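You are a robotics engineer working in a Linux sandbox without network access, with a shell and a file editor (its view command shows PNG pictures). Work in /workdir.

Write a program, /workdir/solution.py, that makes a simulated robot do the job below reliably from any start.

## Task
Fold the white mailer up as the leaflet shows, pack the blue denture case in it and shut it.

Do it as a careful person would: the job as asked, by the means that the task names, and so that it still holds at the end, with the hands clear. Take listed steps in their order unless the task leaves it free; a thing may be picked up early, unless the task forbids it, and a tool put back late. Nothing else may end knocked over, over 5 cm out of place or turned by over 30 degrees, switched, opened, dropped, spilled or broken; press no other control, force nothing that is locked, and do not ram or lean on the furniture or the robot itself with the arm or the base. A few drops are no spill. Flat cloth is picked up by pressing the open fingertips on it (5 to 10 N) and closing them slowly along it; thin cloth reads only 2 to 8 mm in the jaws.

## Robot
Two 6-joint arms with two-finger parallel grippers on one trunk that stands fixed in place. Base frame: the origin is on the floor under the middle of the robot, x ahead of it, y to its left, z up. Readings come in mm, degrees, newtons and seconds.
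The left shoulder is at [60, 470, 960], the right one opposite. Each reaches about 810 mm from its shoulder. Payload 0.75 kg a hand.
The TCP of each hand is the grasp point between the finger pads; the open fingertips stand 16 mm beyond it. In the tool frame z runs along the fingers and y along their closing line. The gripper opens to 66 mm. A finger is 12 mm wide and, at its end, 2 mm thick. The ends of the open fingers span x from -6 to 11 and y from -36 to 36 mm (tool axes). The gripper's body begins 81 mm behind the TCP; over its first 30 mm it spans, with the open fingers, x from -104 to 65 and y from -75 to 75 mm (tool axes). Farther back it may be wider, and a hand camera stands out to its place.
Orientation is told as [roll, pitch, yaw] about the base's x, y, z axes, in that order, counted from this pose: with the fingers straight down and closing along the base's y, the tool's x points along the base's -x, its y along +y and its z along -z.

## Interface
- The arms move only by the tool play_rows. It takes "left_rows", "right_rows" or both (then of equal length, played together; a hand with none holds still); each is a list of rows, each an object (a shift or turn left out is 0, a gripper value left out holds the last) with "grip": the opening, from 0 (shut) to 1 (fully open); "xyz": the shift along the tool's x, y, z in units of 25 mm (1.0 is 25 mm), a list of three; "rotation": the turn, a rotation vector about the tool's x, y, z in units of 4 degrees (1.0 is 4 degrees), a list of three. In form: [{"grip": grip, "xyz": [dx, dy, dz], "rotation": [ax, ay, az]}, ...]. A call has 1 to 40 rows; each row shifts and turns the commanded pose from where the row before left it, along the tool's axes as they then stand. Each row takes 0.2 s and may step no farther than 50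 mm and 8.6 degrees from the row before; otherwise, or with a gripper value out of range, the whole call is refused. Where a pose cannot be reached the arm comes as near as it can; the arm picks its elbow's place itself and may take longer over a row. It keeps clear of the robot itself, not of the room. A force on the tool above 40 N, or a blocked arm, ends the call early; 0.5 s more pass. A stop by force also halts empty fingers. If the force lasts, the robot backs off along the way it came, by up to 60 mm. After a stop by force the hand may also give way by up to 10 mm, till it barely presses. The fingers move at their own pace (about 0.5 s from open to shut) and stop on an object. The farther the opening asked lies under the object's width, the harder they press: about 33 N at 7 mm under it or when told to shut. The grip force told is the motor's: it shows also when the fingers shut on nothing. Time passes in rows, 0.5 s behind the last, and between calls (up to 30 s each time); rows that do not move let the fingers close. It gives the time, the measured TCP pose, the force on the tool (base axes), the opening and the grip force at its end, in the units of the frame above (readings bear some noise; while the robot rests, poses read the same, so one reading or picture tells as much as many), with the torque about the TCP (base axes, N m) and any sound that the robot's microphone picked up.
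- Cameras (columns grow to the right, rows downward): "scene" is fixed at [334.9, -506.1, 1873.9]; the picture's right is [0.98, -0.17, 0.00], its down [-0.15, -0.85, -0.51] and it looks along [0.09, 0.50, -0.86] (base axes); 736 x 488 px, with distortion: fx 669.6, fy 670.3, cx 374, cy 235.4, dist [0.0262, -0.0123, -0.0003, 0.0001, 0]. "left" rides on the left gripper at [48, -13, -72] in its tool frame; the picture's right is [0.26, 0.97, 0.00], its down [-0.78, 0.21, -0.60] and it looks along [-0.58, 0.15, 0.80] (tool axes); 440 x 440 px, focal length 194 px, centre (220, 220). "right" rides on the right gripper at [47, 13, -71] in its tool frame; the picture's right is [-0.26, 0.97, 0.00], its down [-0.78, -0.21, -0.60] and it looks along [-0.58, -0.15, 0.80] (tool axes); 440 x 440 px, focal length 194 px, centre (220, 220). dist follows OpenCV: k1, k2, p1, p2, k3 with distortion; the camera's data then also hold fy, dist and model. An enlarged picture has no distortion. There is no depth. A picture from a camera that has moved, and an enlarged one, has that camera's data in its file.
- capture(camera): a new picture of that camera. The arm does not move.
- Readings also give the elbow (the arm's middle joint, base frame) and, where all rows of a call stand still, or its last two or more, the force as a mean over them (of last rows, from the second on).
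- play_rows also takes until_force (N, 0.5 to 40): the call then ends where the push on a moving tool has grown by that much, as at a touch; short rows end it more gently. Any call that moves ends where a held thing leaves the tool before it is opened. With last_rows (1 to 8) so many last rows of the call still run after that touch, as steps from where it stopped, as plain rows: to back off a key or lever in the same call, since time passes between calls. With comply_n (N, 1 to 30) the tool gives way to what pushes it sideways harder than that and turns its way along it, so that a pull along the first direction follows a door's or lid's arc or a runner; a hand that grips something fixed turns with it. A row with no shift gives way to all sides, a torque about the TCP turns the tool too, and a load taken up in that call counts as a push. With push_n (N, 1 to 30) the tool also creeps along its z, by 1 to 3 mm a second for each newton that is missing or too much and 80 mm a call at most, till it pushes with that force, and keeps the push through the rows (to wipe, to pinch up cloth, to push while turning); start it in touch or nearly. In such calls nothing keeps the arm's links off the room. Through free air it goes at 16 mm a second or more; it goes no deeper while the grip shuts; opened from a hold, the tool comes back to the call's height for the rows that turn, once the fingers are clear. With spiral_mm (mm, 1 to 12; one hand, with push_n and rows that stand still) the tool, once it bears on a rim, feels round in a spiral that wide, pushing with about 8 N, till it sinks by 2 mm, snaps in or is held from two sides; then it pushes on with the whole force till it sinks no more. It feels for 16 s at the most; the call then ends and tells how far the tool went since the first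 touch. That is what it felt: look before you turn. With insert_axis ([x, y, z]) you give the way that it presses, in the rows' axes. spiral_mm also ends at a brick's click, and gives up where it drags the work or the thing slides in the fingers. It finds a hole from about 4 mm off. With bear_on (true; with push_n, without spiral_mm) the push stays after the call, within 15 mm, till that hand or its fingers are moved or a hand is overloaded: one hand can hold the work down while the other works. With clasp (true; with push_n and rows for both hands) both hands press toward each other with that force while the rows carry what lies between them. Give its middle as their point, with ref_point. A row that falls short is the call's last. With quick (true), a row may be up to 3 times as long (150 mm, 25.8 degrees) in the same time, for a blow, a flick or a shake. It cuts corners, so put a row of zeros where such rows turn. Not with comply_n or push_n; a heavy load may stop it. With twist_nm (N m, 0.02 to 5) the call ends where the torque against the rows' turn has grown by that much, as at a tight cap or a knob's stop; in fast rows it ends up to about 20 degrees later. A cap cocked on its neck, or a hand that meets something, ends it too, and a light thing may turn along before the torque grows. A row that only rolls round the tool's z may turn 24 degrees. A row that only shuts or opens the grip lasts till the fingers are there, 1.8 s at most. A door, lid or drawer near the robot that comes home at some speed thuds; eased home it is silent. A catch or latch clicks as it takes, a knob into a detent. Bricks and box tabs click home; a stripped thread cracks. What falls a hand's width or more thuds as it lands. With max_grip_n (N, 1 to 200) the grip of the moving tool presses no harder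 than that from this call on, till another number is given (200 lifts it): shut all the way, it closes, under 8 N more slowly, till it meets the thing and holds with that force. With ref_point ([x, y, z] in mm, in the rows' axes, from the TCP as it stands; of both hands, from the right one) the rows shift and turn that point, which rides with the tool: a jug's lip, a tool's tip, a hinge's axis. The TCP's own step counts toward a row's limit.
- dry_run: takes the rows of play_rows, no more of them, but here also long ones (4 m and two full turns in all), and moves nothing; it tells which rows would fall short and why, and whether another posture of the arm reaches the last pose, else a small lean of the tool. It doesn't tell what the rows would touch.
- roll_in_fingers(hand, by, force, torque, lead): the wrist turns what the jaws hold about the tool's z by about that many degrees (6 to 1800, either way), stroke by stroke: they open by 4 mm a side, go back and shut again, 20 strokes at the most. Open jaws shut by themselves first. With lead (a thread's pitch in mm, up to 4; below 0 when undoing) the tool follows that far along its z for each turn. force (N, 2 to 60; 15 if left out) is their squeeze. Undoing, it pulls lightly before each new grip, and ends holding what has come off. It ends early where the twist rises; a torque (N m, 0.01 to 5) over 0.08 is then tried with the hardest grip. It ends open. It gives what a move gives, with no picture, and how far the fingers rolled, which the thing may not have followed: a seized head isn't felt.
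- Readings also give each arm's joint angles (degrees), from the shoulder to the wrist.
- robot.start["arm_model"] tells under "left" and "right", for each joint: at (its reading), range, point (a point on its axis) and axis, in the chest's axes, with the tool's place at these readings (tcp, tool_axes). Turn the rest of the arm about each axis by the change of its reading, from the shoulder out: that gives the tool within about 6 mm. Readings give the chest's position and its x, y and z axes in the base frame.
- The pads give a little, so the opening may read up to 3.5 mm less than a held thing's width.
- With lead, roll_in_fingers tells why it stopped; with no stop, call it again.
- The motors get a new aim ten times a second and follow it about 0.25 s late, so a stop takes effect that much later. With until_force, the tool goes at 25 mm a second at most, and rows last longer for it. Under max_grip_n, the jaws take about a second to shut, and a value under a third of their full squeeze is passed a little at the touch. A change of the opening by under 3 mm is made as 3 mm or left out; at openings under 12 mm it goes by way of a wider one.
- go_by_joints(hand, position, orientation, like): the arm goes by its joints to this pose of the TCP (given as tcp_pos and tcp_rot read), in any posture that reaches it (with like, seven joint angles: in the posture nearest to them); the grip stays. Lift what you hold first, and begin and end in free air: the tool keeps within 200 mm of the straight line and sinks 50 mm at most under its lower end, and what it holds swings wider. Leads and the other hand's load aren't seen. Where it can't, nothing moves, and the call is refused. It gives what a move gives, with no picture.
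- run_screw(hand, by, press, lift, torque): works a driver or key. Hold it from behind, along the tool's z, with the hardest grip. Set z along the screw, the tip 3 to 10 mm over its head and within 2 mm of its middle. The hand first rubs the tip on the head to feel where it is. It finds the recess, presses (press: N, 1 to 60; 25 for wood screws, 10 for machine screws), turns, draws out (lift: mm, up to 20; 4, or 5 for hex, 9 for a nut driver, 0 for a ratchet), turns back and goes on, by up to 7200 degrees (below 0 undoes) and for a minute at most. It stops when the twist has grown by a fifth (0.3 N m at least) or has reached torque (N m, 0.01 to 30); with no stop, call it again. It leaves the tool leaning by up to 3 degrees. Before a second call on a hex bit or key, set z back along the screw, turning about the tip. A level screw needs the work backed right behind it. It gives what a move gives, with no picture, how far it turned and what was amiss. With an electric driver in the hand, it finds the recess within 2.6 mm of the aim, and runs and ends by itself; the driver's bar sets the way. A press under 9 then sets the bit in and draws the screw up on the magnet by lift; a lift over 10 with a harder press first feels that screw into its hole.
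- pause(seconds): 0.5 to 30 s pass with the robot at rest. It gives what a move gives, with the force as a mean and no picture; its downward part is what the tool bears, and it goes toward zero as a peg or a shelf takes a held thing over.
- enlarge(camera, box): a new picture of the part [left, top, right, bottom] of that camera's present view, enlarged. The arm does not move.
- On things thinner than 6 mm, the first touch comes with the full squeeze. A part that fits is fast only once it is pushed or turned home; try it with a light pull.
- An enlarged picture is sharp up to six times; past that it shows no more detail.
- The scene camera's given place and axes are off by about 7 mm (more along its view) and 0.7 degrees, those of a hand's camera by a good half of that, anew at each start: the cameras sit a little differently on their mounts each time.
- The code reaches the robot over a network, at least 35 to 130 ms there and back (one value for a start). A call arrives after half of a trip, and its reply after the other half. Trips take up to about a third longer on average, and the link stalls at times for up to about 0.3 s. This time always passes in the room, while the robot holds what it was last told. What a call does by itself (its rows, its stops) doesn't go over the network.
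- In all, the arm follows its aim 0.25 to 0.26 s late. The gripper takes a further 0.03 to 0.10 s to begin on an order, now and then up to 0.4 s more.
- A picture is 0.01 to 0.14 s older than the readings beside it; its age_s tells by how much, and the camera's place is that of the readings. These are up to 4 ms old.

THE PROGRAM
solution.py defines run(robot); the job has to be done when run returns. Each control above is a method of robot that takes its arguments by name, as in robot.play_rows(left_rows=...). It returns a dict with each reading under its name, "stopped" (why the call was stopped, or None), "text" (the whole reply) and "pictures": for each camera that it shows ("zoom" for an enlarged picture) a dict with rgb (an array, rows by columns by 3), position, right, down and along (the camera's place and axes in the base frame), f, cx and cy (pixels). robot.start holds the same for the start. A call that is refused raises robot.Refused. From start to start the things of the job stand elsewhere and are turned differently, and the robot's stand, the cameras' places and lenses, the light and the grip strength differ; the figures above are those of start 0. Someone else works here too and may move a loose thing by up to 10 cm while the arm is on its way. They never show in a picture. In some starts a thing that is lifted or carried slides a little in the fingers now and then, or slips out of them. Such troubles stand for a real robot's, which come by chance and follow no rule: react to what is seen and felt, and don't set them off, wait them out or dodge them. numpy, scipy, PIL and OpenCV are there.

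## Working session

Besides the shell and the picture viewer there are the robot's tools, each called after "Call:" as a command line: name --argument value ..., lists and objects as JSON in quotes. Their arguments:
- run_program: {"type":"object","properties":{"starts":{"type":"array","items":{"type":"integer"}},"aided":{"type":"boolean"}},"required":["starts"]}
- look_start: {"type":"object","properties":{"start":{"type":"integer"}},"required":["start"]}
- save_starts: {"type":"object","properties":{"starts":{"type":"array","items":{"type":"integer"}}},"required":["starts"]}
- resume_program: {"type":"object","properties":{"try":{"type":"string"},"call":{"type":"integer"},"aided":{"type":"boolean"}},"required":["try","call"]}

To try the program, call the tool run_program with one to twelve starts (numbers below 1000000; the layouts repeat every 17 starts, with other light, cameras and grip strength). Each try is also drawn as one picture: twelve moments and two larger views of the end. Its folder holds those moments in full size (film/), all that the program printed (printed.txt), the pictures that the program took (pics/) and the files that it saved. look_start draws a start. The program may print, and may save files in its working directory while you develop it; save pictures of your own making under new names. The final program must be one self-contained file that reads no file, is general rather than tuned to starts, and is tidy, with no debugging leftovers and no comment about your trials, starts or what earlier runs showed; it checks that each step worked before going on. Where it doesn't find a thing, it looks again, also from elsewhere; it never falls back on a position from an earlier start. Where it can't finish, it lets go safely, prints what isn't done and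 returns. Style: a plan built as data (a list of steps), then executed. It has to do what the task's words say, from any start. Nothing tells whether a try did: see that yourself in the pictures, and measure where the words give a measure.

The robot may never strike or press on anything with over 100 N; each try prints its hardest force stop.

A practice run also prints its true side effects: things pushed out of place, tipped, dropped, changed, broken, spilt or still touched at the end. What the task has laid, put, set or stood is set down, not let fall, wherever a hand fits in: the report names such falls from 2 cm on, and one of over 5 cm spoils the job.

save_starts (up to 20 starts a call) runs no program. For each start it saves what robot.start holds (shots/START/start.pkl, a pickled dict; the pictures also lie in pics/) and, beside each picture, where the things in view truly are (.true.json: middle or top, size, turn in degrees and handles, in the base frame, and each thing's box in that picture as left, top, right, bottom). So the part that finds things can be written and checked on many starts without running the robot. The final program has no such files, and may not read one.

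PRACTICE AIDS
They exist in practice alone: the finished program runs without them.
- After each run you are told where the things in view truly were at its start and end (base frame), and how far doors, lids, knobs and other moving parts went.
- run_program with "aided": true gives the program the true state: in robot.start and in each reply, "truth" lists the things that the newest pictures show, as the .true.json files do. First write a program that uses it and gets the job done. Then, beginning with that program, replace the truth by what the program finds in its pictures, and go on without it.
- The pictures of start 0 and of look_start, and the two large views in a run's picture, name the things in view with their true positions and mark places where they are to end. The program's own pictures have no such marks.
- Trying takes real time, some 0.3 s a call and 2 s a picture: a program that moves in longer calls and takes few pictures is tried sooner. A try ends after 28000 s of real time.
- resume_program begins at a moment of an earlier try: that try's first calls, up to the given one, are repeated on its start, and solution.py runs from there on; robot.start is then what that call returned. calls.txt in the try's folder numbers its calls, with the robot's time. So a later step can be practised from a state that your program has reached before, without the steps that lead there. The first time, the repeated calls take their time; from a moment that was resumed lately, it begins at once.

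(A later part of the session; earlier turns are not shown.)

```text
truly, parts that move: white mailer left back ear turns from 90 (shut) to 0 (open) degrees: 0 at the start, -6.9 to 147.7 on the way, 89.4 at the end; white mailer left lid wing turns from 90 (shut) to 0 (open) degrees: 0 at the start, 0 to 149.3 on the way, 88.8 at the end; white mailer left inner wall turns from 90 (shut) to 0 (open) degrees: -0 at the start, -0 to 111.4 on the way, 86.5 at the end; white mailer left wall top turns from 90 (shut) to 0 (open) degrees: -0 at the start, -0 to 95 on the way, 92.7 at the end; white mailer left outer wall turns from 90 (shut) to 0 (open) degrees: -0 at the start, -0 to 90.6 on the way, 89.5 at the end; white mailer back wall turns from 90 (shut) to 0 (open) degrees: -0 at the start, -0 to 139.5 on the way, 91.2 at the end; white mailer lid turns from 90 (shut) to 0 (open) degrees: -0 at the start, -23.9 to 91.3 on the way, 91.3 at the end; white mailer left front ear turns from 90 (shut) to 0 (open) degrees: -0 at the start, -0 to 155.6 on the way, 89.4 at the end
The mailer is folded, packed and shut.

start 1006: the program ran to its end; ended at 1169 s after 645 calls; force stops 0; side effects: none; picture: runs/070_start1006/film.png
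truly, at the start (base frame, mm): white mailer middle [413.0, 114.0, 741.0], turned -28.0 degrees; blue denture case middle [603.0, -99.0, 754.0], turned -124.0 degrees; white mailer inside top [415.0, 118.0, 743.0], turned -28.0 degrees; white mailer left back ear middle [363.0, 227.0, 741.0], turned to 0.0 degrees (shut 90.0, open 0.0); white mailer left outer wall middle [320.0, 163.0, 741.0], turned to -0.0 degrees (shut 90.0, open 0.0); white mailer back wall middle [450.0, 184.0, 741.0], turned to -0.0 degrees (shut 90.0, open 0.0); white mailer left wall top middle [294.0, 177.0, 741.0], turned to -0.0 degrees (shut 90.0, open 0.0); white mailer left inner wall middle [268.0, 191.0, 741.0], turned to -0.0 degrees (shut 90.0, open 0.0); white mailer left front ear middle [292.0, 92.0, 741.0], turned to -0.0 degrees (shut 90.0, open 0.0); white mailer left lid wing middle [409.0, 292.0, 741.0], turned to 0.0 degrees (shut 90.0, open 0.0); white mailer front wall middle [377.0, 46.0, 741.0], turned to 0.0 degrees (shut 90.0, open 0.0); white mailer lid middle [485.0, 251.0, 741.0], turned to -0.0 degrees (shut 90.0, open 0.0); white mailer right back ear middle [535.0, 137.0, 741.0], turned to 0.0 degrees (shut 90.0, open 0.0); white mailer right outer wall middle [506.0, 66.0, 741.0], turned to -0.0 degrees (shut 90.0, open 0.0); white mailer right lid wing middle [562.0, 212.0, 741.0], turned to 0.0 degrees (shut 90.0, open 0.0); white mailer right front ear middle [464.0, 1.0, 741.0], turned to -0.0 degrees (shut 90.0, open 0.0)
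truly, at the end (base frame, mm): white mailer middle [393.0, 64.0, 741.0], turned -79.0 degrees; blue denture case middle [390.0, 76.0, 757.0], turned 5.0 degrees; white mailer left wall top middle [379.0, 138.0, 794.0], turned to 94.2 degrees (shut 90.0, open 0.0); white mailer left outer wall middle [378.0, 141.0, 768.0], turned to 89.5 degrees (shut 90.0, open 0.0); white mailer left front ear middle [350.0, 132.0, 767.0], turned to 89.4 degrees (shut 90.0, open 0.0); white mailer left lid wing middle [381.0, 130.0, 773.0], turned to 89.7 degrees (shut 90.0, open 0.0); white mailer left inner wall middle [379.0, 134.0, 768.0], turned to 85.0 degrees (shut 90.0, open 0.0); white mailer left back ear middle [407.0, 144.0, 766.0], turned to 89.4 degrees (shut 90.0, open 0.0); white mailer lid middle [394.0, 64.0, 792.0], turned to 91.5 degrees (shut 90.0, open 0.0); white mailer front wall middle [342.0, 54.0, 768.0], turned to 89.3 degrees (shut 90.0, open 0.0); white mailer tuck flap middle [345.0, 55.0, 767.0], turned to 88.0 degrees (shut 90.0, open 0.0); white mailer back wall middle [443.0, 74.0, 768.0], turned to 91.1 degrees (shut 90.0, open 0.0); leaflet middle [675.0, 400.0, 873.0], turned -40.0 degrees; white mailer right wall top middle [407.0, -10.0, 794.0], turned to 94.1 degrees (shut 90.0, open 0.0); white mailer right front ear middle [378.0, -15.0, 767.0], turned to 89.5 degrees (shut 90.0, open 0.0); white mailer right outer wall middle [408.0, -13.0, 768.0], turned to 89.5 degrees (shut 90.0, open 0.0)
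truly, parts that move: white mailer left back ear turns from 90 (shut) to 0 (open) degrees: 0 at the start, -7.5 to 149.7 on the way, 89.4 at the end; white mailer left outer wall turns from 90 (shut) to 0 (open) degrees: -0 at the start, -0 to 90.7 on the way, 89.5 at the end; white mailer back wall turns from 90 (shut) to 0 (open) degrees: -0 at the start, -0 to 139.8 on the way, 91.1 at the end; white mailer left wall top turns from 90 (shut) to 0 (open) degrees: -0 at the start, -0 to 95 on the way, 94.2 at the end; white mailer left inner wall turns from 90 (shut) to 0 (open) degrees: -0 at the start, -0 to 109.7 on the way, 85 at the end; white mailer left front ear turns from 90 (shut) to 0 (open) degrees: -0 at the start, -3 to 157.9 on the way, 89.4 at the end; white mailer left lid wing turns from 90 (shut) to 0 (open) degrees: 0 at the start, 0 to 151.1 on the way, 89.7 at the end; white mailer front wall turns from 90 (shut) to 0 (open) degrees: 0 at the start, 0 to 136 on the way, 89.3 at the end
The mailer is folded, packed and shut.

start 1009: the program ran to its end; ended at 1170 s after 670 calls; force stops 0; side effects: none; picture: runs/070_start1009/film.png
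truly, at the start (base frame, mm): white mailer middle [379.0, 151.0, 741.0], turned -38.0 degrees; blue denture case middle [551.0, 9.0, 754.0], turned 140.0 degrees; white mailer inside top [381.0, 154.0, 743.0], turned -38.0 degrees; white mailer right front ear middle [409.0, 31.0, 741.0], turned to -0.0 degrees (shut 90.0, open 0.0); white mailer left lid wing middle [406.0, 326.0, 741.0], turned to 0.0 degrees (shut 90.0, open 0.0); white mailer left back ear middle [349.0, 271.0, 741.0], turned to 0.0 degrees (shut 90.0, open 0.0); white mailer front wall middle [331.0, 89.0, 741.0], turned to 0.0 degrees (shut 90.0, open 0.0); white mailer lid middle [473.0, 273.0, 741.0], turned to -0.0 degrees (shut 90.0, open 0.0); white mailer back wall middle [427.0, 213.0, 741.0], turned to -0.0 degrees (shut 90.0, open 0.0); white mailer right outer wall middle [462.0, 86.0, 741.0], turned to -0.0 degrees (shut 90.0, open 0.0); white mailer right wall top middle [485.0, 68.0, 741.0], turned to -0.0 degrees (shut 90.0, open 0.0); white mailer tuck flap middle [518.0, 330.0, 741.0], turned to -0.0 degrees (shut 90.0, open 0.0); white mailer left outer wall middle [296.0, 215.0, 741.0], turned to -0.0 degrees (shut 90.0, open 0.0); white mailer left wall top middle [272.0, 233.0, 741.0], turned to -0.0 degrees (shut 90.0, open 0.0); white mailer right inner wall middle [508.0, 50.0, 741.0], turned to -0.0 degrees (shut 90.0, open 0.0); white mailer left inner wall middle [249.0, 251.0, 741.0], turned to -0.0 degrees (shut 90.0, open 0.0)
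truly, at the end (base frame, mm): white mailer middle [398.0, 65.0, 741.0], turned -79.0 degrees; blue denture case middle [399.0, 78.0, 757.0], turned -177.0 degrees; white mailer inside top [402.0, 66.0, 743.0], turned -79.0 degrees; white mailer left wall top middle [384.0, 139.0, 794.0], turned to 94.2 degrees (shut 90.0, open 0.0); white mailer left outer wall middle [383.0, 142.0, 768.0], turned to 89.5 degrees (shut 90.0, open 0.0); white mailer left lid wing middle [386.0, 131.0, 773.0], turned to 89.2 degrees (shut 90.0, open 0.0); white mailer left inner wall middle [384.0, 135.0, 768.0], turned to 85.0 degrees (shut 90.0, open 0.0); white mailer left front ear middle [355.0, 133.0, 767.0], turned to 89.4 degrees (shut 90.0, open 0.0); white mailer right wall top middle [412.0, -9.0, 794.0], turned to 94.1 degrees (shut 90.0, open 0.0); leaflet middle [707.0, 339.0, 873.0], turned -60.0 degrees
truly, parts that move: white mailer right front ear turns from 90 (shut) to 0 (open) degrees: -0 at the start, -4.5 to 155.4 on the way, 89.4 at the end; white mailer left lid wing turns from 90 (shut) to 0 (open) degrees: 0 at the start, 0 to 150.3 on the way, 89.2 at the end; white mailer left back ear turns from 90 (shut) to 0 (open) degrees: 0 at the start, -6.6 to 149.8 on the way, 89.4 at the end; white mailer front wall turns from 90 (shut) to 0 (open) degrees: 0 at the start, 0 to 136.8 on the way, 89.3 at the end; white mailer lid turns from 90 (shut) to 0 (open) degrees: -0 at the start, -21.4 to 91.4 on the way, 91.3 at the end; white mailer back wall turns from 90 (shut) to 0 (open) degrees: -0 at the start, -0 to 139.1 on the way, 91.1 at the end; white mailer right outer wall turns from 90 (shut) to 0 (open) degrees: -0 at the start, -0 to 90.5 on the way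, 89.5 at the end; white mailer right wall top turns from 90 (shut) to 0 (open) degrees: -0 at the start, -0.2 to 98.5 on the way, 94.1 at the end
The mailer is folded, packed and shut.

start 1010: the program ran to its end; ended at 1228 s after 658 calls; force stops 0; side effects: none; picture: runs/070_start1010/film.png
truly, at the start (base frame, mm): white mailer middle [419.0, 47.0, 741.0], turned -56.0 degrees; blue denture case middle [651.0, -92.0, 754.0], turned -106.0 degrees; white mailer inside top [423.0, 49.0, 743.0], turned -56.0 degrees; white mailer left wall top middle [343.0, 158.0, 741.0], turned to -0.0 degrees (shut 90.0, open 0.0); white mailer left outer wall middle [360.0, 133.0, 741.0], turned to -0.0 degrees (shut 90.0, open 0.0); white mailer left inner wall middle [327.0, 182.0, 741.0], turned to -0.0 degrees (shut 90.0, open 0.0); white mailer left front ear middle [301.0, 84.0, 741.0], turned to -0.0 degrees (shut 90.0, open 0.0); white mailer left back ear middle [428.0, 170.0, 741.0], turned to 0.0 degrees (shut 90.0, open 0.0); white mailer front wall middle [355.0, 3.0, 741.0], turned to 0.0 degrees (shut 90.0, open 0.0); white mailer back wall middle [484.0, 91.0, 741.0], turned to -0.0 degrees (shut 90.0, open 0.0); white mailer left lid wing middle [499.0, 205.0, 741.0], turned to 0.0 degrees (shut 90.0, open 0.0); white mailer lid middle [547.0, 133.0, 741.0], turned to -0.0 degrees (shut 90.0, open 0.0); white mailer right front ear middle [411.0, -77.0, 741.0], turned to -0.0 degrees (shut 90.0, open 0.0); white mailer right outer wall middle [478.0, -40.0, 741.0], turned to -0.0 degrees (shut 90.0, open 0.0); white mailer right back ear middle [537.0, 9.0, 741.0], turned to 0.0 degrees (shut 90.0, open 0.0); white mailer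 right wall top middle [495.0, -65.0, 741.0], turned to -0.0 degrees (shut 90.0, open 0.0)
truly, at the end (base frame, mm): white mailer middle [391.0, 55.0, 741.0], turned -79.0 degrees; blue denture case middle [391.0, 66.0, 757.0], turned 5.0 degrees; white mailer left wall top middle [376.0, 129.0, 794.0], turned to 94.2 degrees (shut 90.0, open 0.0); white mailer left outer wall middle [375.0, 132.0, 768.0], turned to 89.5 degrees (shut 90.0, open 0.0); white mailer left lid wing middle [378.0, 121.0, 773.0], turned to 91.2 degrees (shut 90.0, open 0.0); white mailer left front ear middle [347.0, 123.0, 767.0], turned to 89.4 degrees (shut 90.0, open 0.0); white mailer left inner wall middle [376.0, 125.0, 768.0], turned to 85.0 degrees (shut 90.0, open 0.0); white mailer lid middle [391.0, 55.0, 792.0], turned to 91.3 degrees (shut 90.0, open 0.0); white mailer tuck flap middle [343.0, 46.0, 767.0], turned to 88.2 degrees (shut 90.0, open 0.0); white mailer front wall middle [340.0, 45.0, 768.0], turned to 89.3 degrees (shut 90.0, open 0.0); white mailer back wall middle [441.0, 65.0, 768.0], turned to 91.2 degrees (shut 90.0, open 0.0)
truly, parts that move: white mailer left wall top turns from 90 (shut) to 0 (open) degrees: -0 at the start, -0 to 95.2 on the way, 94.2 at the end; white mailer left outer wall turns from 90 (shut) to 0 (open) degrees: -0 at the start, -0 to 90.6 on the way, 89.5 at the end; white mailer left inner wall turns from 90 (shut) to 0 (open) degrees: -0 at the start, -0 to 111.2 on the way, 85 at the end; white mailer left front ear turns from 90 (shut) to 0 (open) degrees: -0 at the start, -1.1 to 155.3 on the way, 89.4 at the end; white mailer left back ear turns from 90 (shut) to 0 (open) degrees: 0 at the start, -7.3 to 148.4 on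 the way, 89.4 at the end; white mailer front wall turns from 90 (shut) to 0 (open) degrees: 0 at the start, 0 to 134.8 on the way, 89.3 at the end; white mailer back wall turns from 90 (shut) to 0 (open) degrees: -0 at the start, -0 to 139.7 on the way, 91.2 at the end; white mailer left lid wing turns from 90 (shut) to 0 (open) degrees: 0 at the start, 0 to 153.5 on the way, 91.2 at the end
pack the case: the fingers have missed the case
The mailer is folded, packed and shut.

start 1011: the program ran to its end; ended at 1397 s after 800 calls; force stops 0; side effects: none; picture: runs/070_start1011/film.png
truly, at the start (base frame, mm): white mailer middle [426.0, 296.0, 741.0], turned -164.0 degrees; blue denture case middle [492.0, -30.0, 754.0], turned 38.0 degrees; white mailer inside top [427.0, 292.0, 743.0], turned -164.0 degrees; white mailer right lid wing middle [386.0, 123.0, 741.0], turned to 0.0 degrees (shut 90.0, open 0.0); white mailer right back ear middle [353.0, 195.0, 741.0], turned to 0.0 degrees (shut 90.0, open 0.0); white mailer right front ear middle [311.0, 342.0, 741.0], turned to -0.0 degrees (shut 90.0, open 0.0); white mailer tuck flap middle [489.0, 78.0, 741.0], turned to -0.0 degrees (shut 90.0, open 0.0); white mailer front wall middle [404.0, 370.0, 741.0], turned to 0.0 degrees (shut 90.0, open 0.0); white mailer lid middle [468.0, 147.0, 741.0], turned to -0.0 degrees (shut 90.0, open 0.0); white mailer right inner wall middle [268.0, 250.0, 741.0], turned to -0.0 degrees (shut 90.0, open 0.0); white mailer right outer wall middle [325.0, 267.0, 741.0], turned to -0.0 degrees (shut 90.0, open 0.0); white mailer right wall top middle [296.0, 258.0, 741.0], turned to -0.0 degrees (shut 90.0, open 0.0); white mailer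 back wall middle [447.0, 221.0, 741.0], turned to -0.0 degrees (shut 90.0, open 0.0); white mailer left front ear middle [498.0, 396.0, 741.0], turned to -0.0 degrees (shut 90.0, open 0.0); white mailer left outer wall middle [527.0, 325.0, 741.0], turned to -0.0 degrees (shut 90.0, open 0.0); white mailer left lid wing middle [551.0, 170.0, 741.0], turned to 0.0 degrees (shut 90.0, open 0.0)
truly, at the end (base frame, mm): white mailer middle [394.0, 66.0, 741.0], turned -79.0 degrees; blue denture case middle [393.0, 66.0, 757.0], turned -172.0 degrees; white mailer inside top [398.0, 66.0, 743.0], turned -79.0 degrees; white mailer left wall top middle [380.0, 139.0, 794.0], turned to 94.1 degrees (shut 90.0, open 0.0); white mailer left outer wall middle [380.0, 143.0, 768.0], turned to 89.5 degrees (shut 90.0, open 0.0); white mailer left lid wing middle [383.0, 132.0, 773.0], turned to 89.2 degrees (shut 90.0, open 0.0); white mailer left front ear middle [351.0, 134.0, 767.0], turned to 89.4 degrees (shut 90.0, open 0.0); white mailer left inner wall middle [381.0, 136.0, 768.0], turned to 85.1 degrees (shut 90.0, open 0.0); white mailer lid middle [395.0, 66.0, 792.0], turned to 91.5 degrees (shut 90.0, open 0.0); white mailer front wall middle [344.0, 56.0, 768.0], turned to 89.3 degrees (shut 90.0, open 0.0); white mailer tuck flap middle [347.0, 56.0, 767.0], turned to 88.0 degrees (shut 90.0, open 0.0); white mailer back wall middle [445.0, 75.0, 768.0], turned to 91.1 degrees (shut 90.0, open 0.0); leaflet middle [679.0, 456.0, 873.0], turned -49.0 degrees; white mailer right wall top middle [409.0, -8.0, 794.0], turned to 94.1 degrees (shut 90.0, open 0.0)
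truly, parts that move: white mailer right lid wing turns from 90 (shut) to 0 (open) degrees: 0 at the start, 0 to 149.5 on the way, 88.8 at the end; white mailer right back ear turns from 90 (shut) to 0 (open) degrees: 0 at the start, -6.7 to 146.4 on the way, 89.4 at the end; white mailer right front ear turns from 90 (shut) to 0 (open) degrees: -0 at the start, -0 to 155.3 on the way, 89.5 at the end; white mailer tuck flap turns from 90 (shut) to 0 (open) degrees: -0 at the start, -0 to 119.7 on the way, 88 at the end; white mailer front wall turns from 90 (shut) to 0 (open) degrees: 0 at the start, 0 to 133.5 on the way, 89.3 at the end; white mailer lid turns from 90 (shut) to 0 (open) degrees: -0 at the start, -22 to 91.5 on the way, 91.5 at the end; white mailer right inner wall turns from 90 (shut) to 0 (open) degrees: -0 at the start, -0 to 109.2 on the way, 85.1 at the end; white mailer right outer wall turns from 90 (shut) to 0 (open) degrees: -0 at the start, -0 to 90.5 on the way, 89.5 at the end
pack the case: the case has come down on something
The mailer is folded, packed and shut.

start 1012: the program ran to its end; ended at 1123 s after 632 calls; force stops 0; side effects: none; picture: runs/070_start1012/film.png
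truly, at the start (base frame, mm): white mailer middle [399.0, 25.0, 741.0], turned -34.0 degrees; blue denture case middle [655.0, -99.0, 754.0], turned 109.0 degrees; white mailer inside top [402.0, 28.0, 743.0], turned -34.0 degrees; white mailer front wall middle [355.0, -39.0, 741.0], turned to 0.0 degrees (shut 90.0, open 0.0); white mailer left back ear middle [362.0, 143.0, 741.0], turned to 0.0 degrees (shut 90.0, open 0.0); white mailer right front ear middle [436.0, -93.0, 741.0], turned to -0.0 degrees (shut 90.0, open 0.0); white mailer left wall top middle [288.0, 101.0, 741.0], turned to -0.0 degrees (shut 90.0, open 0.0); white mailer left inner wall middle [264.0, 118.0, 741.0], turned to -0.0 degrees (shut 90.0, open 0.0); white mailer left outer wall middle [313.0, 84.0, 741.0], turned to -0.0 degrees (shut 90.0, open 0.0); white mailer left lid wing middle [416.0, 202.0, 741.0], turned to 0.0 degrees (shut 90.0, open 0.0); white mailer left front ear middle [276.0, 17.0, 741.0], turned to -0.0 degrees (shut 90.0, open 0.0); white mailer back wall middle [444.0, 90.0, 741.0], turned to -0.0 degrees (shut 90.0, open 0.0); white mailer right outer wall middle [486.0, -34.0, 741.0], turned to -0.0 degrees (shut 90.0, open 0.0); white mailer lid middle [487.0, 152.0, 741.0], turned to -0.0 degrees (shut 90.0, open 0.0); white mailer right wall top middle [511.0, -51.0, 741.0], turned to -0.0 degrees (shut 90.0, open 0.0); white mailer right inner wall middle [534.0, -68.0, 741.0], turned to -0.0 degrees (shut 90.0, open 0.0)
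truly, at the end (base frame, mm): white mailer middle [388.0, 53.0, 741.0], turned -79.0 degrees; blue denture case middle [388.0, 59.0, 757.0], turned 180.0 degrees; white mailer inside top [392.0, 53.0, 743.0], turned -79.0 degrees; white mailer left wall top middle [374.0, 126.0, 794.0], turned to 94.2 degrees (shut 90.0, open 0.0); white mailer left outer wall middle [373.0, 130.0, 768.0], turned to 89.5 degrees (shut 90.0, open 0.0); white mailer left lid wing middle [376.0, 118.0, 773.0], turned to 90.4 degrees (shut 90.0, open 0.0); white mailer left front ear middle [345.0, 121.0, 767.0], turned to 89.4 degrees (shut 90.0, open 0.0); white mailer left inner wall middle [375.0, 123.0, 768.0], turned to 85.0 degrees (shut 90.0, open 0.0); white mailer lid middle [389.0, 53.0, 792.0], turned to 91.4 degrees (shut 90.0, open 0.0); white mailer front wall middle [337.0, 43.0, 768.0], turned to 89.3 degrees (shut 90.0, open 0.0); white mailer tuck flap middle [340.0, 43.0, 767.0], turned to 88.1 degrees (shut 90.0, open 0.0); white mailer back wall middle [438.0, 62.0, 768.0], turned to 91.1 degrees (shut 90.0, open 0.0); white mailer right wall top middle [402.0, -21.0, 794.0], turned to 94.0 degrees (shut 90.0, open 0.0); leaflet middle [687.0, 320.0, 873.0], turned -55.0 degrees; white mailer right front ear middle [373.0, -27.0, 767.0], turned to 89.5 degrees (shut 90.0, open 0.0); white mailer right outer wall middle [403.0, -25.0, 768.0], turned to 89.5 degrees (shut 90.0, open 0.0)
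truly, parts that move: white mailer front wall turns from 90 (shut) to 0 (open) degrees: 0 at the start, 0 to 136.9 on the way, 89.3 at the end; white mailer left back ear turns from 90 (shut) to 0 (open) degrees: 0 at the start, -7.1 to 149.2 on the way, 89.4 at the end; white mailer right front ear turns from 90 (shut) to 0 (open) degrees: -0 at the start, -4.7 to 154.4 on the way, 89.5 at the end; white mailer left wall top turns from 90 (shut) to 0 (open) degrees: -0 at the start, -0 to 95.1 on the way, 94.2 at the end; white mailer left inner wall turns from 90 (shut) to 0 (open) degrees: -0 at the start, -0 to 109.8 on the way, 85 at the end; white mailer left outer wall turns from 90 (shut) to 0 (open) degrees: -0 at the start, -0 to 90.8 on the way, 89.5 at the end; white mailer left lid wing turns from 90 (shut) to 0 (open) degrees: 0 at the start, 0 to 152.3 on the way, 90.4 at the end; white mailer left front ear turns from 90 (shut) to 0 (open) degrees: -0 at the start, -4.7 to 156.6 on the way, 89.4 at the end
The mailer is folded, packed and shut.

start 1014: the program ran to its end; ended at 1154 s after 663 calls; force stops 0; side effects: none; picture: runs/070_start1014/film.png
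truly, at the start (base frame, mm): white mailer middle [406.0, 127.0, 741.0], turned -64.0 degrees; blue denture case middle [633.0, 64.0, 754.0], turned 108.0 degrees; white mailer inside top [409.0, 129.0, 743.0], turned -64.0 degrees; white mailer right front ear middle [379.0, 6.0, 741.0], turned to -0.0 degrees (shut 90.0, open 0.0); white mailer right wall top middle [464.0, 6.0, 741.0], turned to -0.0 degrees (shut 90.0, open 0.0); white mailer right outer wall middle [451.0, 33.0, 741.0], turned to -0.0 degrees (shut 90.0, open 0.0); white mailer right inner wall middle [477.0, -20.0, 741.0], turned to -0.0 degrees (shut 90.0, open 0.0); white mailer front wall middle [336.0, 93.0, 741.0], turned to 0.0 degrees (shut 90.0, open 0.0); white mailer left lid wing middle [508.0, 272.0, 741.0], turned to 0.0 degrees (shut 90.0, open 0.0); white mailer left back ear middle [432.0, 248.0, 741.0], turned to 0.0 degrees (shut 90.0, open 0.0); white mailer left inner wall middle [334.0, 275.0, 741.0], turned to -0.0 degrees (shut 90.0, open 0.0); white mailer right back ear middle [517.0, 73.0, 741.0], turned to 0.0 degrees (shut 90.0, open 0.0); leaflet middle [697.0, 324.0, 873.0], turned -54.0 degrees; white mailer left wall top middle [347.0, 249.0, 741.0], turned to -0.0 degrees (shut 90.0, open 0.0); white mailer left outer wall middle [360.0, 222.0, 741.0], turned to -0.0 degrees (shut 90.0, open 0.0); white mailer left front ear middle [294.0, 181.0, 741.0], turned to -0.0 degrees (shut 90.0, open 0.0)
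truly, at the end (base frame, mm): white mailer middle [382.0, 55.0, 741.0], turned -78.0 degrees; blue denture case middle [389.0, 56.0, 757.0], turned -172.0 degrees; white mailer left wall top middle [366.0, 129.0, 794.0], turned to 94.1 degrees (shut 90.0, open 0.0); white mailer left outer wall middle [365.0, 132.0, 768.0], turned to 89.5 degrees (shut 90.0, open 0.0); white mailer left lid wing middle [369.0, 121.0, 773.0], turned to 90.0 degrees (shut 90.0, open 0.0); white mailer left inner wall middle [367.0, 125.0, 768.0], turned to 85.1 degrees (shut 90.0, open 0.0); white mailer left front ear middle [337.0, 123.0, 767.0], turned to 89.4 degrees (shut 90.0, open 0.0); white mailer lid middle [382.0, 56.0, 792.0], turned to 91.4 degrees (shut 90.0, open 0.0); white mailer back wall middle [431.0, 66.0, 768.0], turned to 91.1 degrees (shut 90.0, open 0.0); white mailer front wall middle [331.0, 45.0, 768.0], turned to 89.3 degrees (shut 90.0, open 0.0); white mailer tuck flap middle [334.0, 45.0, 767.0], turned to 88.1 degrees (shut 90.0, open 0.0); white mailer right wall top middle [397.0, -18.0, 794.0], turned to 94.1 degrees (shut 90.0, open 0.0); white mailer right front ear middle [368.0, -24.0, 767.0], turned to 89.5 degrees (shut 90.0, open 0.0); leaflet middle [697.0, 324.0, 873.0], turned -54.0 degrees; white mailer right outer wall middle [398.0, -21.0, 768.0], turned to 89.5 degrees (shut 90.0, open 0.0)
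truly, parts that move: white mailer right front ear turns from 90 (shut) to 0 (open) degrees: -0 at the start, -4.6 to 156 on the way, 89.5 at the end; white mailer right wall top turns from 90 (shut) to 0 (open) degrees: -0 at the start, -0.2 to 98.3 on the way, 94.1 at the end; white mailer right outer wall turns from 90 (shut) to 0 (open) degrees: -0 at the start, -0 to 90.5 on the way, 89.5 at the end; white mailer right inner wall turns from 90 (shut) to 0 (open) degrees: -0 at the start, -0 to 108.9 on the way, 85.1 at the end; white mailer front wall turns from 90 (shut) to 0 (open) degrees: 0 at the start, 0 to 136.8 on the way, 89.3 at the end; white mailer left lid wing turns from 90 (shut) to 0 (open) degrees: 0 at the start, 0 to 151.6 on the way, 90 at the end; white mailer left back ear turns from 90 (shut) to 0 (open) degrees: 0 at the start, -6.7 to 148 on the way, 89.4 at the end; white mailer left inner wall turns from 90 (shut) to 0 (open) degrees: -0 at the start, -0 to 111.7 on the way, 85.1 at the end
The mailer is folded, packed and shut.

start 1017: the program ran to its end; ended at 1267 s after 709 calls; force stops 0; side effects: none; picture: runs/070_start1017/film.png
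truly, at the start (base frame, mm): white mailer middle [363.0, 140.0, 741.0], turned -51.0 degrees; blue denture case middle [557.0, -19.0, 754.0], turned 30.0 degrees; white mailer inside top [366.0, 143.0, 743.0], turned -51.0 degrees; white mailer left back ear middle [362.0, 264.0, 741.0], turned to 0.0 degrees (shut 90.0, open 0.0); white mailer left lid wing middle [430.0, 304.0, 741.0], turned to 0.0 degrees (shut 90.0, open 0.0); white mailer left outer wall middle [297.0, 222.0, 741.0], turned to -0.0 degrees (shut 90.0, open 0.0); white mailer left wall top middle [278.0, 246.0, 741.0], turned to -0.0 degrees (shut 90.0, open 0.0); white mailer left inner wall middle [260.0, 268.0, 741.0], turned to -0.0 degrees (shut 90.0, open 0.0); white mailer back wall middle [424.0, 189.0, 741.0], turned to -0.0 degrees (shut 90.0, open 0.0); white mailer lid middle [483.0, 237.0, 741.0], turned to -0.0 degrees (shut 90.0, open 0.0); white mailer tuck flap middle [540.0, 282.0, 741.0], turned to -0.0 degrees (shut 90.0, open 0.0); white mailer left front ear middle [242.0, 168.0, 741.0], turned to -0.0 degrees (shut 90.0, open 0.0); white mailer right lid wing middle [538.0, 170.0, 741.0], turned to 0.0 degrees (shut 90.0, open 0.0); white mailer front wall middle [302.0, 92.0, 741.0], turned to 0.0 degrees (shut 90.0, open 0.0); white mailer right back ear middle [483.0, 112.0, 741.0], turned to 0.0 degrees (shut 90.0, open 0.0); leaflet middle [634.0, 446.0, 873.0], turned -39.0 degrees
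truly, at the end (base frame, mm): white mailer middle [393.0, 59.0, 741.0], turned -78.0 degrees; blue denture case middle [392.0, 72.0, 757.0], turned -176.0 degrees; white mailer inside top [397.0, 60.0, 743.0], turned -78.0 degrees; white mailer left wall top middle [377.0, 133.0, 794.0], turned to 94.2 degrees (shut 90.0, open 0.0); white mailer left outer wall middle [376.0, 136.0, 768.0], turned to 89.5 degrees (shut 90.0, open 0.0); white mailer left lid wing middle [379.0, 125.0, 773.0], turned to 89.6 degrees (shut 90.0, open 0.0); white mailer left front ear middle [348.0, 127.0, 767.0], turned to 89.4 degrees (shut 90.0, open 0.0); white mailer left inner wall middle [378.0, 129.0, 768.0], turned to 85.0 degrees (shut 90.0, open 0.0); leaflet middle [634.0, 446.0, 873.0], turned -39.0 degrees; white mailer lid middle [393.0, 59.0, 792.0], turned to 91.2 degrees (shut 90.0, open 0.0); white mailer tuck flap middle [345.0, 49.0, 767.0], turned to 88.3 degrees (shut 90.0, open 0.0); white mailer front wall middle [342.0, 49.0, 768.0], turned to 89.2 degrees (shut 90.0, open 0.0); white mailer back wall middle [443.0, 70.0, 768.0], turned to 91.2 degrees (shut 90.0, open 0.0)
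truly, parts that move: white mailer left back ear turns from 90 (shut) to 0 (open) degrees: 0 at the start, -5.6 to 148.2 on the way, 89.4 at the end; white mailer left lid wing turns from 90 (shut) to 0 (open) degrees: 0 at the start, 0 to 151 on the way, 89.6 at the end; white mailer left outer wall turns from 90 (shut) to 0 (open) degrees: -0 at the start, -0 to 90.6 on the way, 89.5 at the end; white mailer left wall top turns from 90 (shut) to 0 (open) degrees: -0 at the start, -0 to 95.1 on the way, 94.2 at the end; white mailer left inner wall turns from 90 (shut) to 0 (open) degrees: -0 at the start, -0 to 111.3 on the way, 85 at the end; white mailer back wall turns from 90 (shut) to 0 (open) degrees: -0 at the start, -0 to 138.5 on the way, 91.2 at the end; white mailer lid turns from 90 (shut) to 0 (open) degrees: -0 at the start, -23.6 to 91.2 on the way, 91.2 at the end; white mailer tuck flap turns from 90 (shut) to 0 (open) degrees: -0 at the start, -0.1 to 121.9 on the way, 88.3 at the end
The mailer is folded, packed and shut.
```

```bash
cd /workdir && ls runs/070_start1004 runs/070_start1004/film | head -30; tail -32 runs/070_start1004/calls.txt | cut -c1-110 | head -14; cat dev/mont.py | head -20; cat dev/t57.py | head -40
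```

```text
runs/070_start1004:
calls.txt
film
film.png
pics
printed.txt
solution.py

runs/070_start1004/film:
00_0s.png
01_54s.png
02_110s.png
03_142s.png
04_209s.png
05_319s.png
06_500s.png
07_661s.png
08_818s.png
09_918s.png
10_968s.png
11_995s.png
504 958.0 s go_by_joints
505 958.1 s enlarge
506 958.8 s capture
507 959.0 s enlarge
508 964.6 s play_rows
509 965.4 s go_by_joints
510 966.2 s play_rows
511 967.0 s go_by_joints
512 967.1 s enlarge
513 967.9 s capture
514 968.0 s enlarge
515 973.8 s play_rows
516 974.6 s go_by_joints
517 975.4 s play_rows
import sys,glob
from PIL import Image,ImageDraw
def mont(fs,cols=3,h=440,g=0.7,out='/workdir/pics/t.png'):
    ims=[]
    for f in fs:
        im=Image.open(f).convert('RGB'); im=im.resize((int(im.width*h/im.height),h),Image.LANCZOS).point(lambda v:int(255*(v/255)**g))
        ImageDraw.Draw(im).text((3,3),f.split('/')[-1],fill=(255,255,0)); ims.append(im)
    rows=[ims[i:i+cols] for i in range(0,len(ims),cols)]
    W=Image.new('RGB',(max(sum(i.width for i in r) for r in rows),h*len(rows)))
    for j,r in enumerate(rows):
        x=0
        for im in r: W.paste(im,(x,j*h)); x+=im.width
    W.save(out)
if __name__=='__main__':
    mont(sys.argv[3:],int(sys.argv[1]),int(sys.argv[2]))
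exec(open('/workdir/dev/dry.py').read())
b=load('066_start49',6); R=b.room; R.slant=level(MIDDLE[0]-35,MIDDLE[1]-35,R.height,-45)
A,B=np.array([640,85,740.]),np.array([600,-330,740.]); ob=np.array([A+(B-A)*u+v*np.array([90,-9,266.]) for u in np.linspace(0,1,30) for v in np.linspace(0,1,20)])
L=dry(b,ob); print(b.box[:2,3],yaw_of_(b.box),R.work[:2,3])
fold_front(b); print([ (r[0],r[1],r[5].round()) for r in L if r[0].startswith(('press','follow'))][::3]); report('front',L)
for k in range(3):
    if not is_aslant(b): s=b.box; carry_to(b,R.slant); print([ (r[0],r[1],r[5].round()) for r in L if r[0].startswith(('grip','carry'))],'blank gap',[round(R.gap(R.free,at,BLANK_RING)) for at in between(s,b.box)]); report('carry',L); print(b.box[:2,3],yaw_of_(b.box))
for n,f,a in(('raise',raise_back,()),('back',fold_back,()),('work',carry_to,(R.work,)),('earsl',fold_ears,('left',)),('earsr',fold_ears,('right',)),('sidel',fold_side,('left',)),('sider',fold_side,('right',)),('tuck',fold_tuck,())):
    f(b,*a); report(n,L)
b.case=b.box@level(0,3,CARD,90)
for n,f,a in(('wingl',fold_wing,('left',)),('wingr',fold_wing,('right',)),('shut',shut_lid,())): f(b,*a); report(n,L)
```

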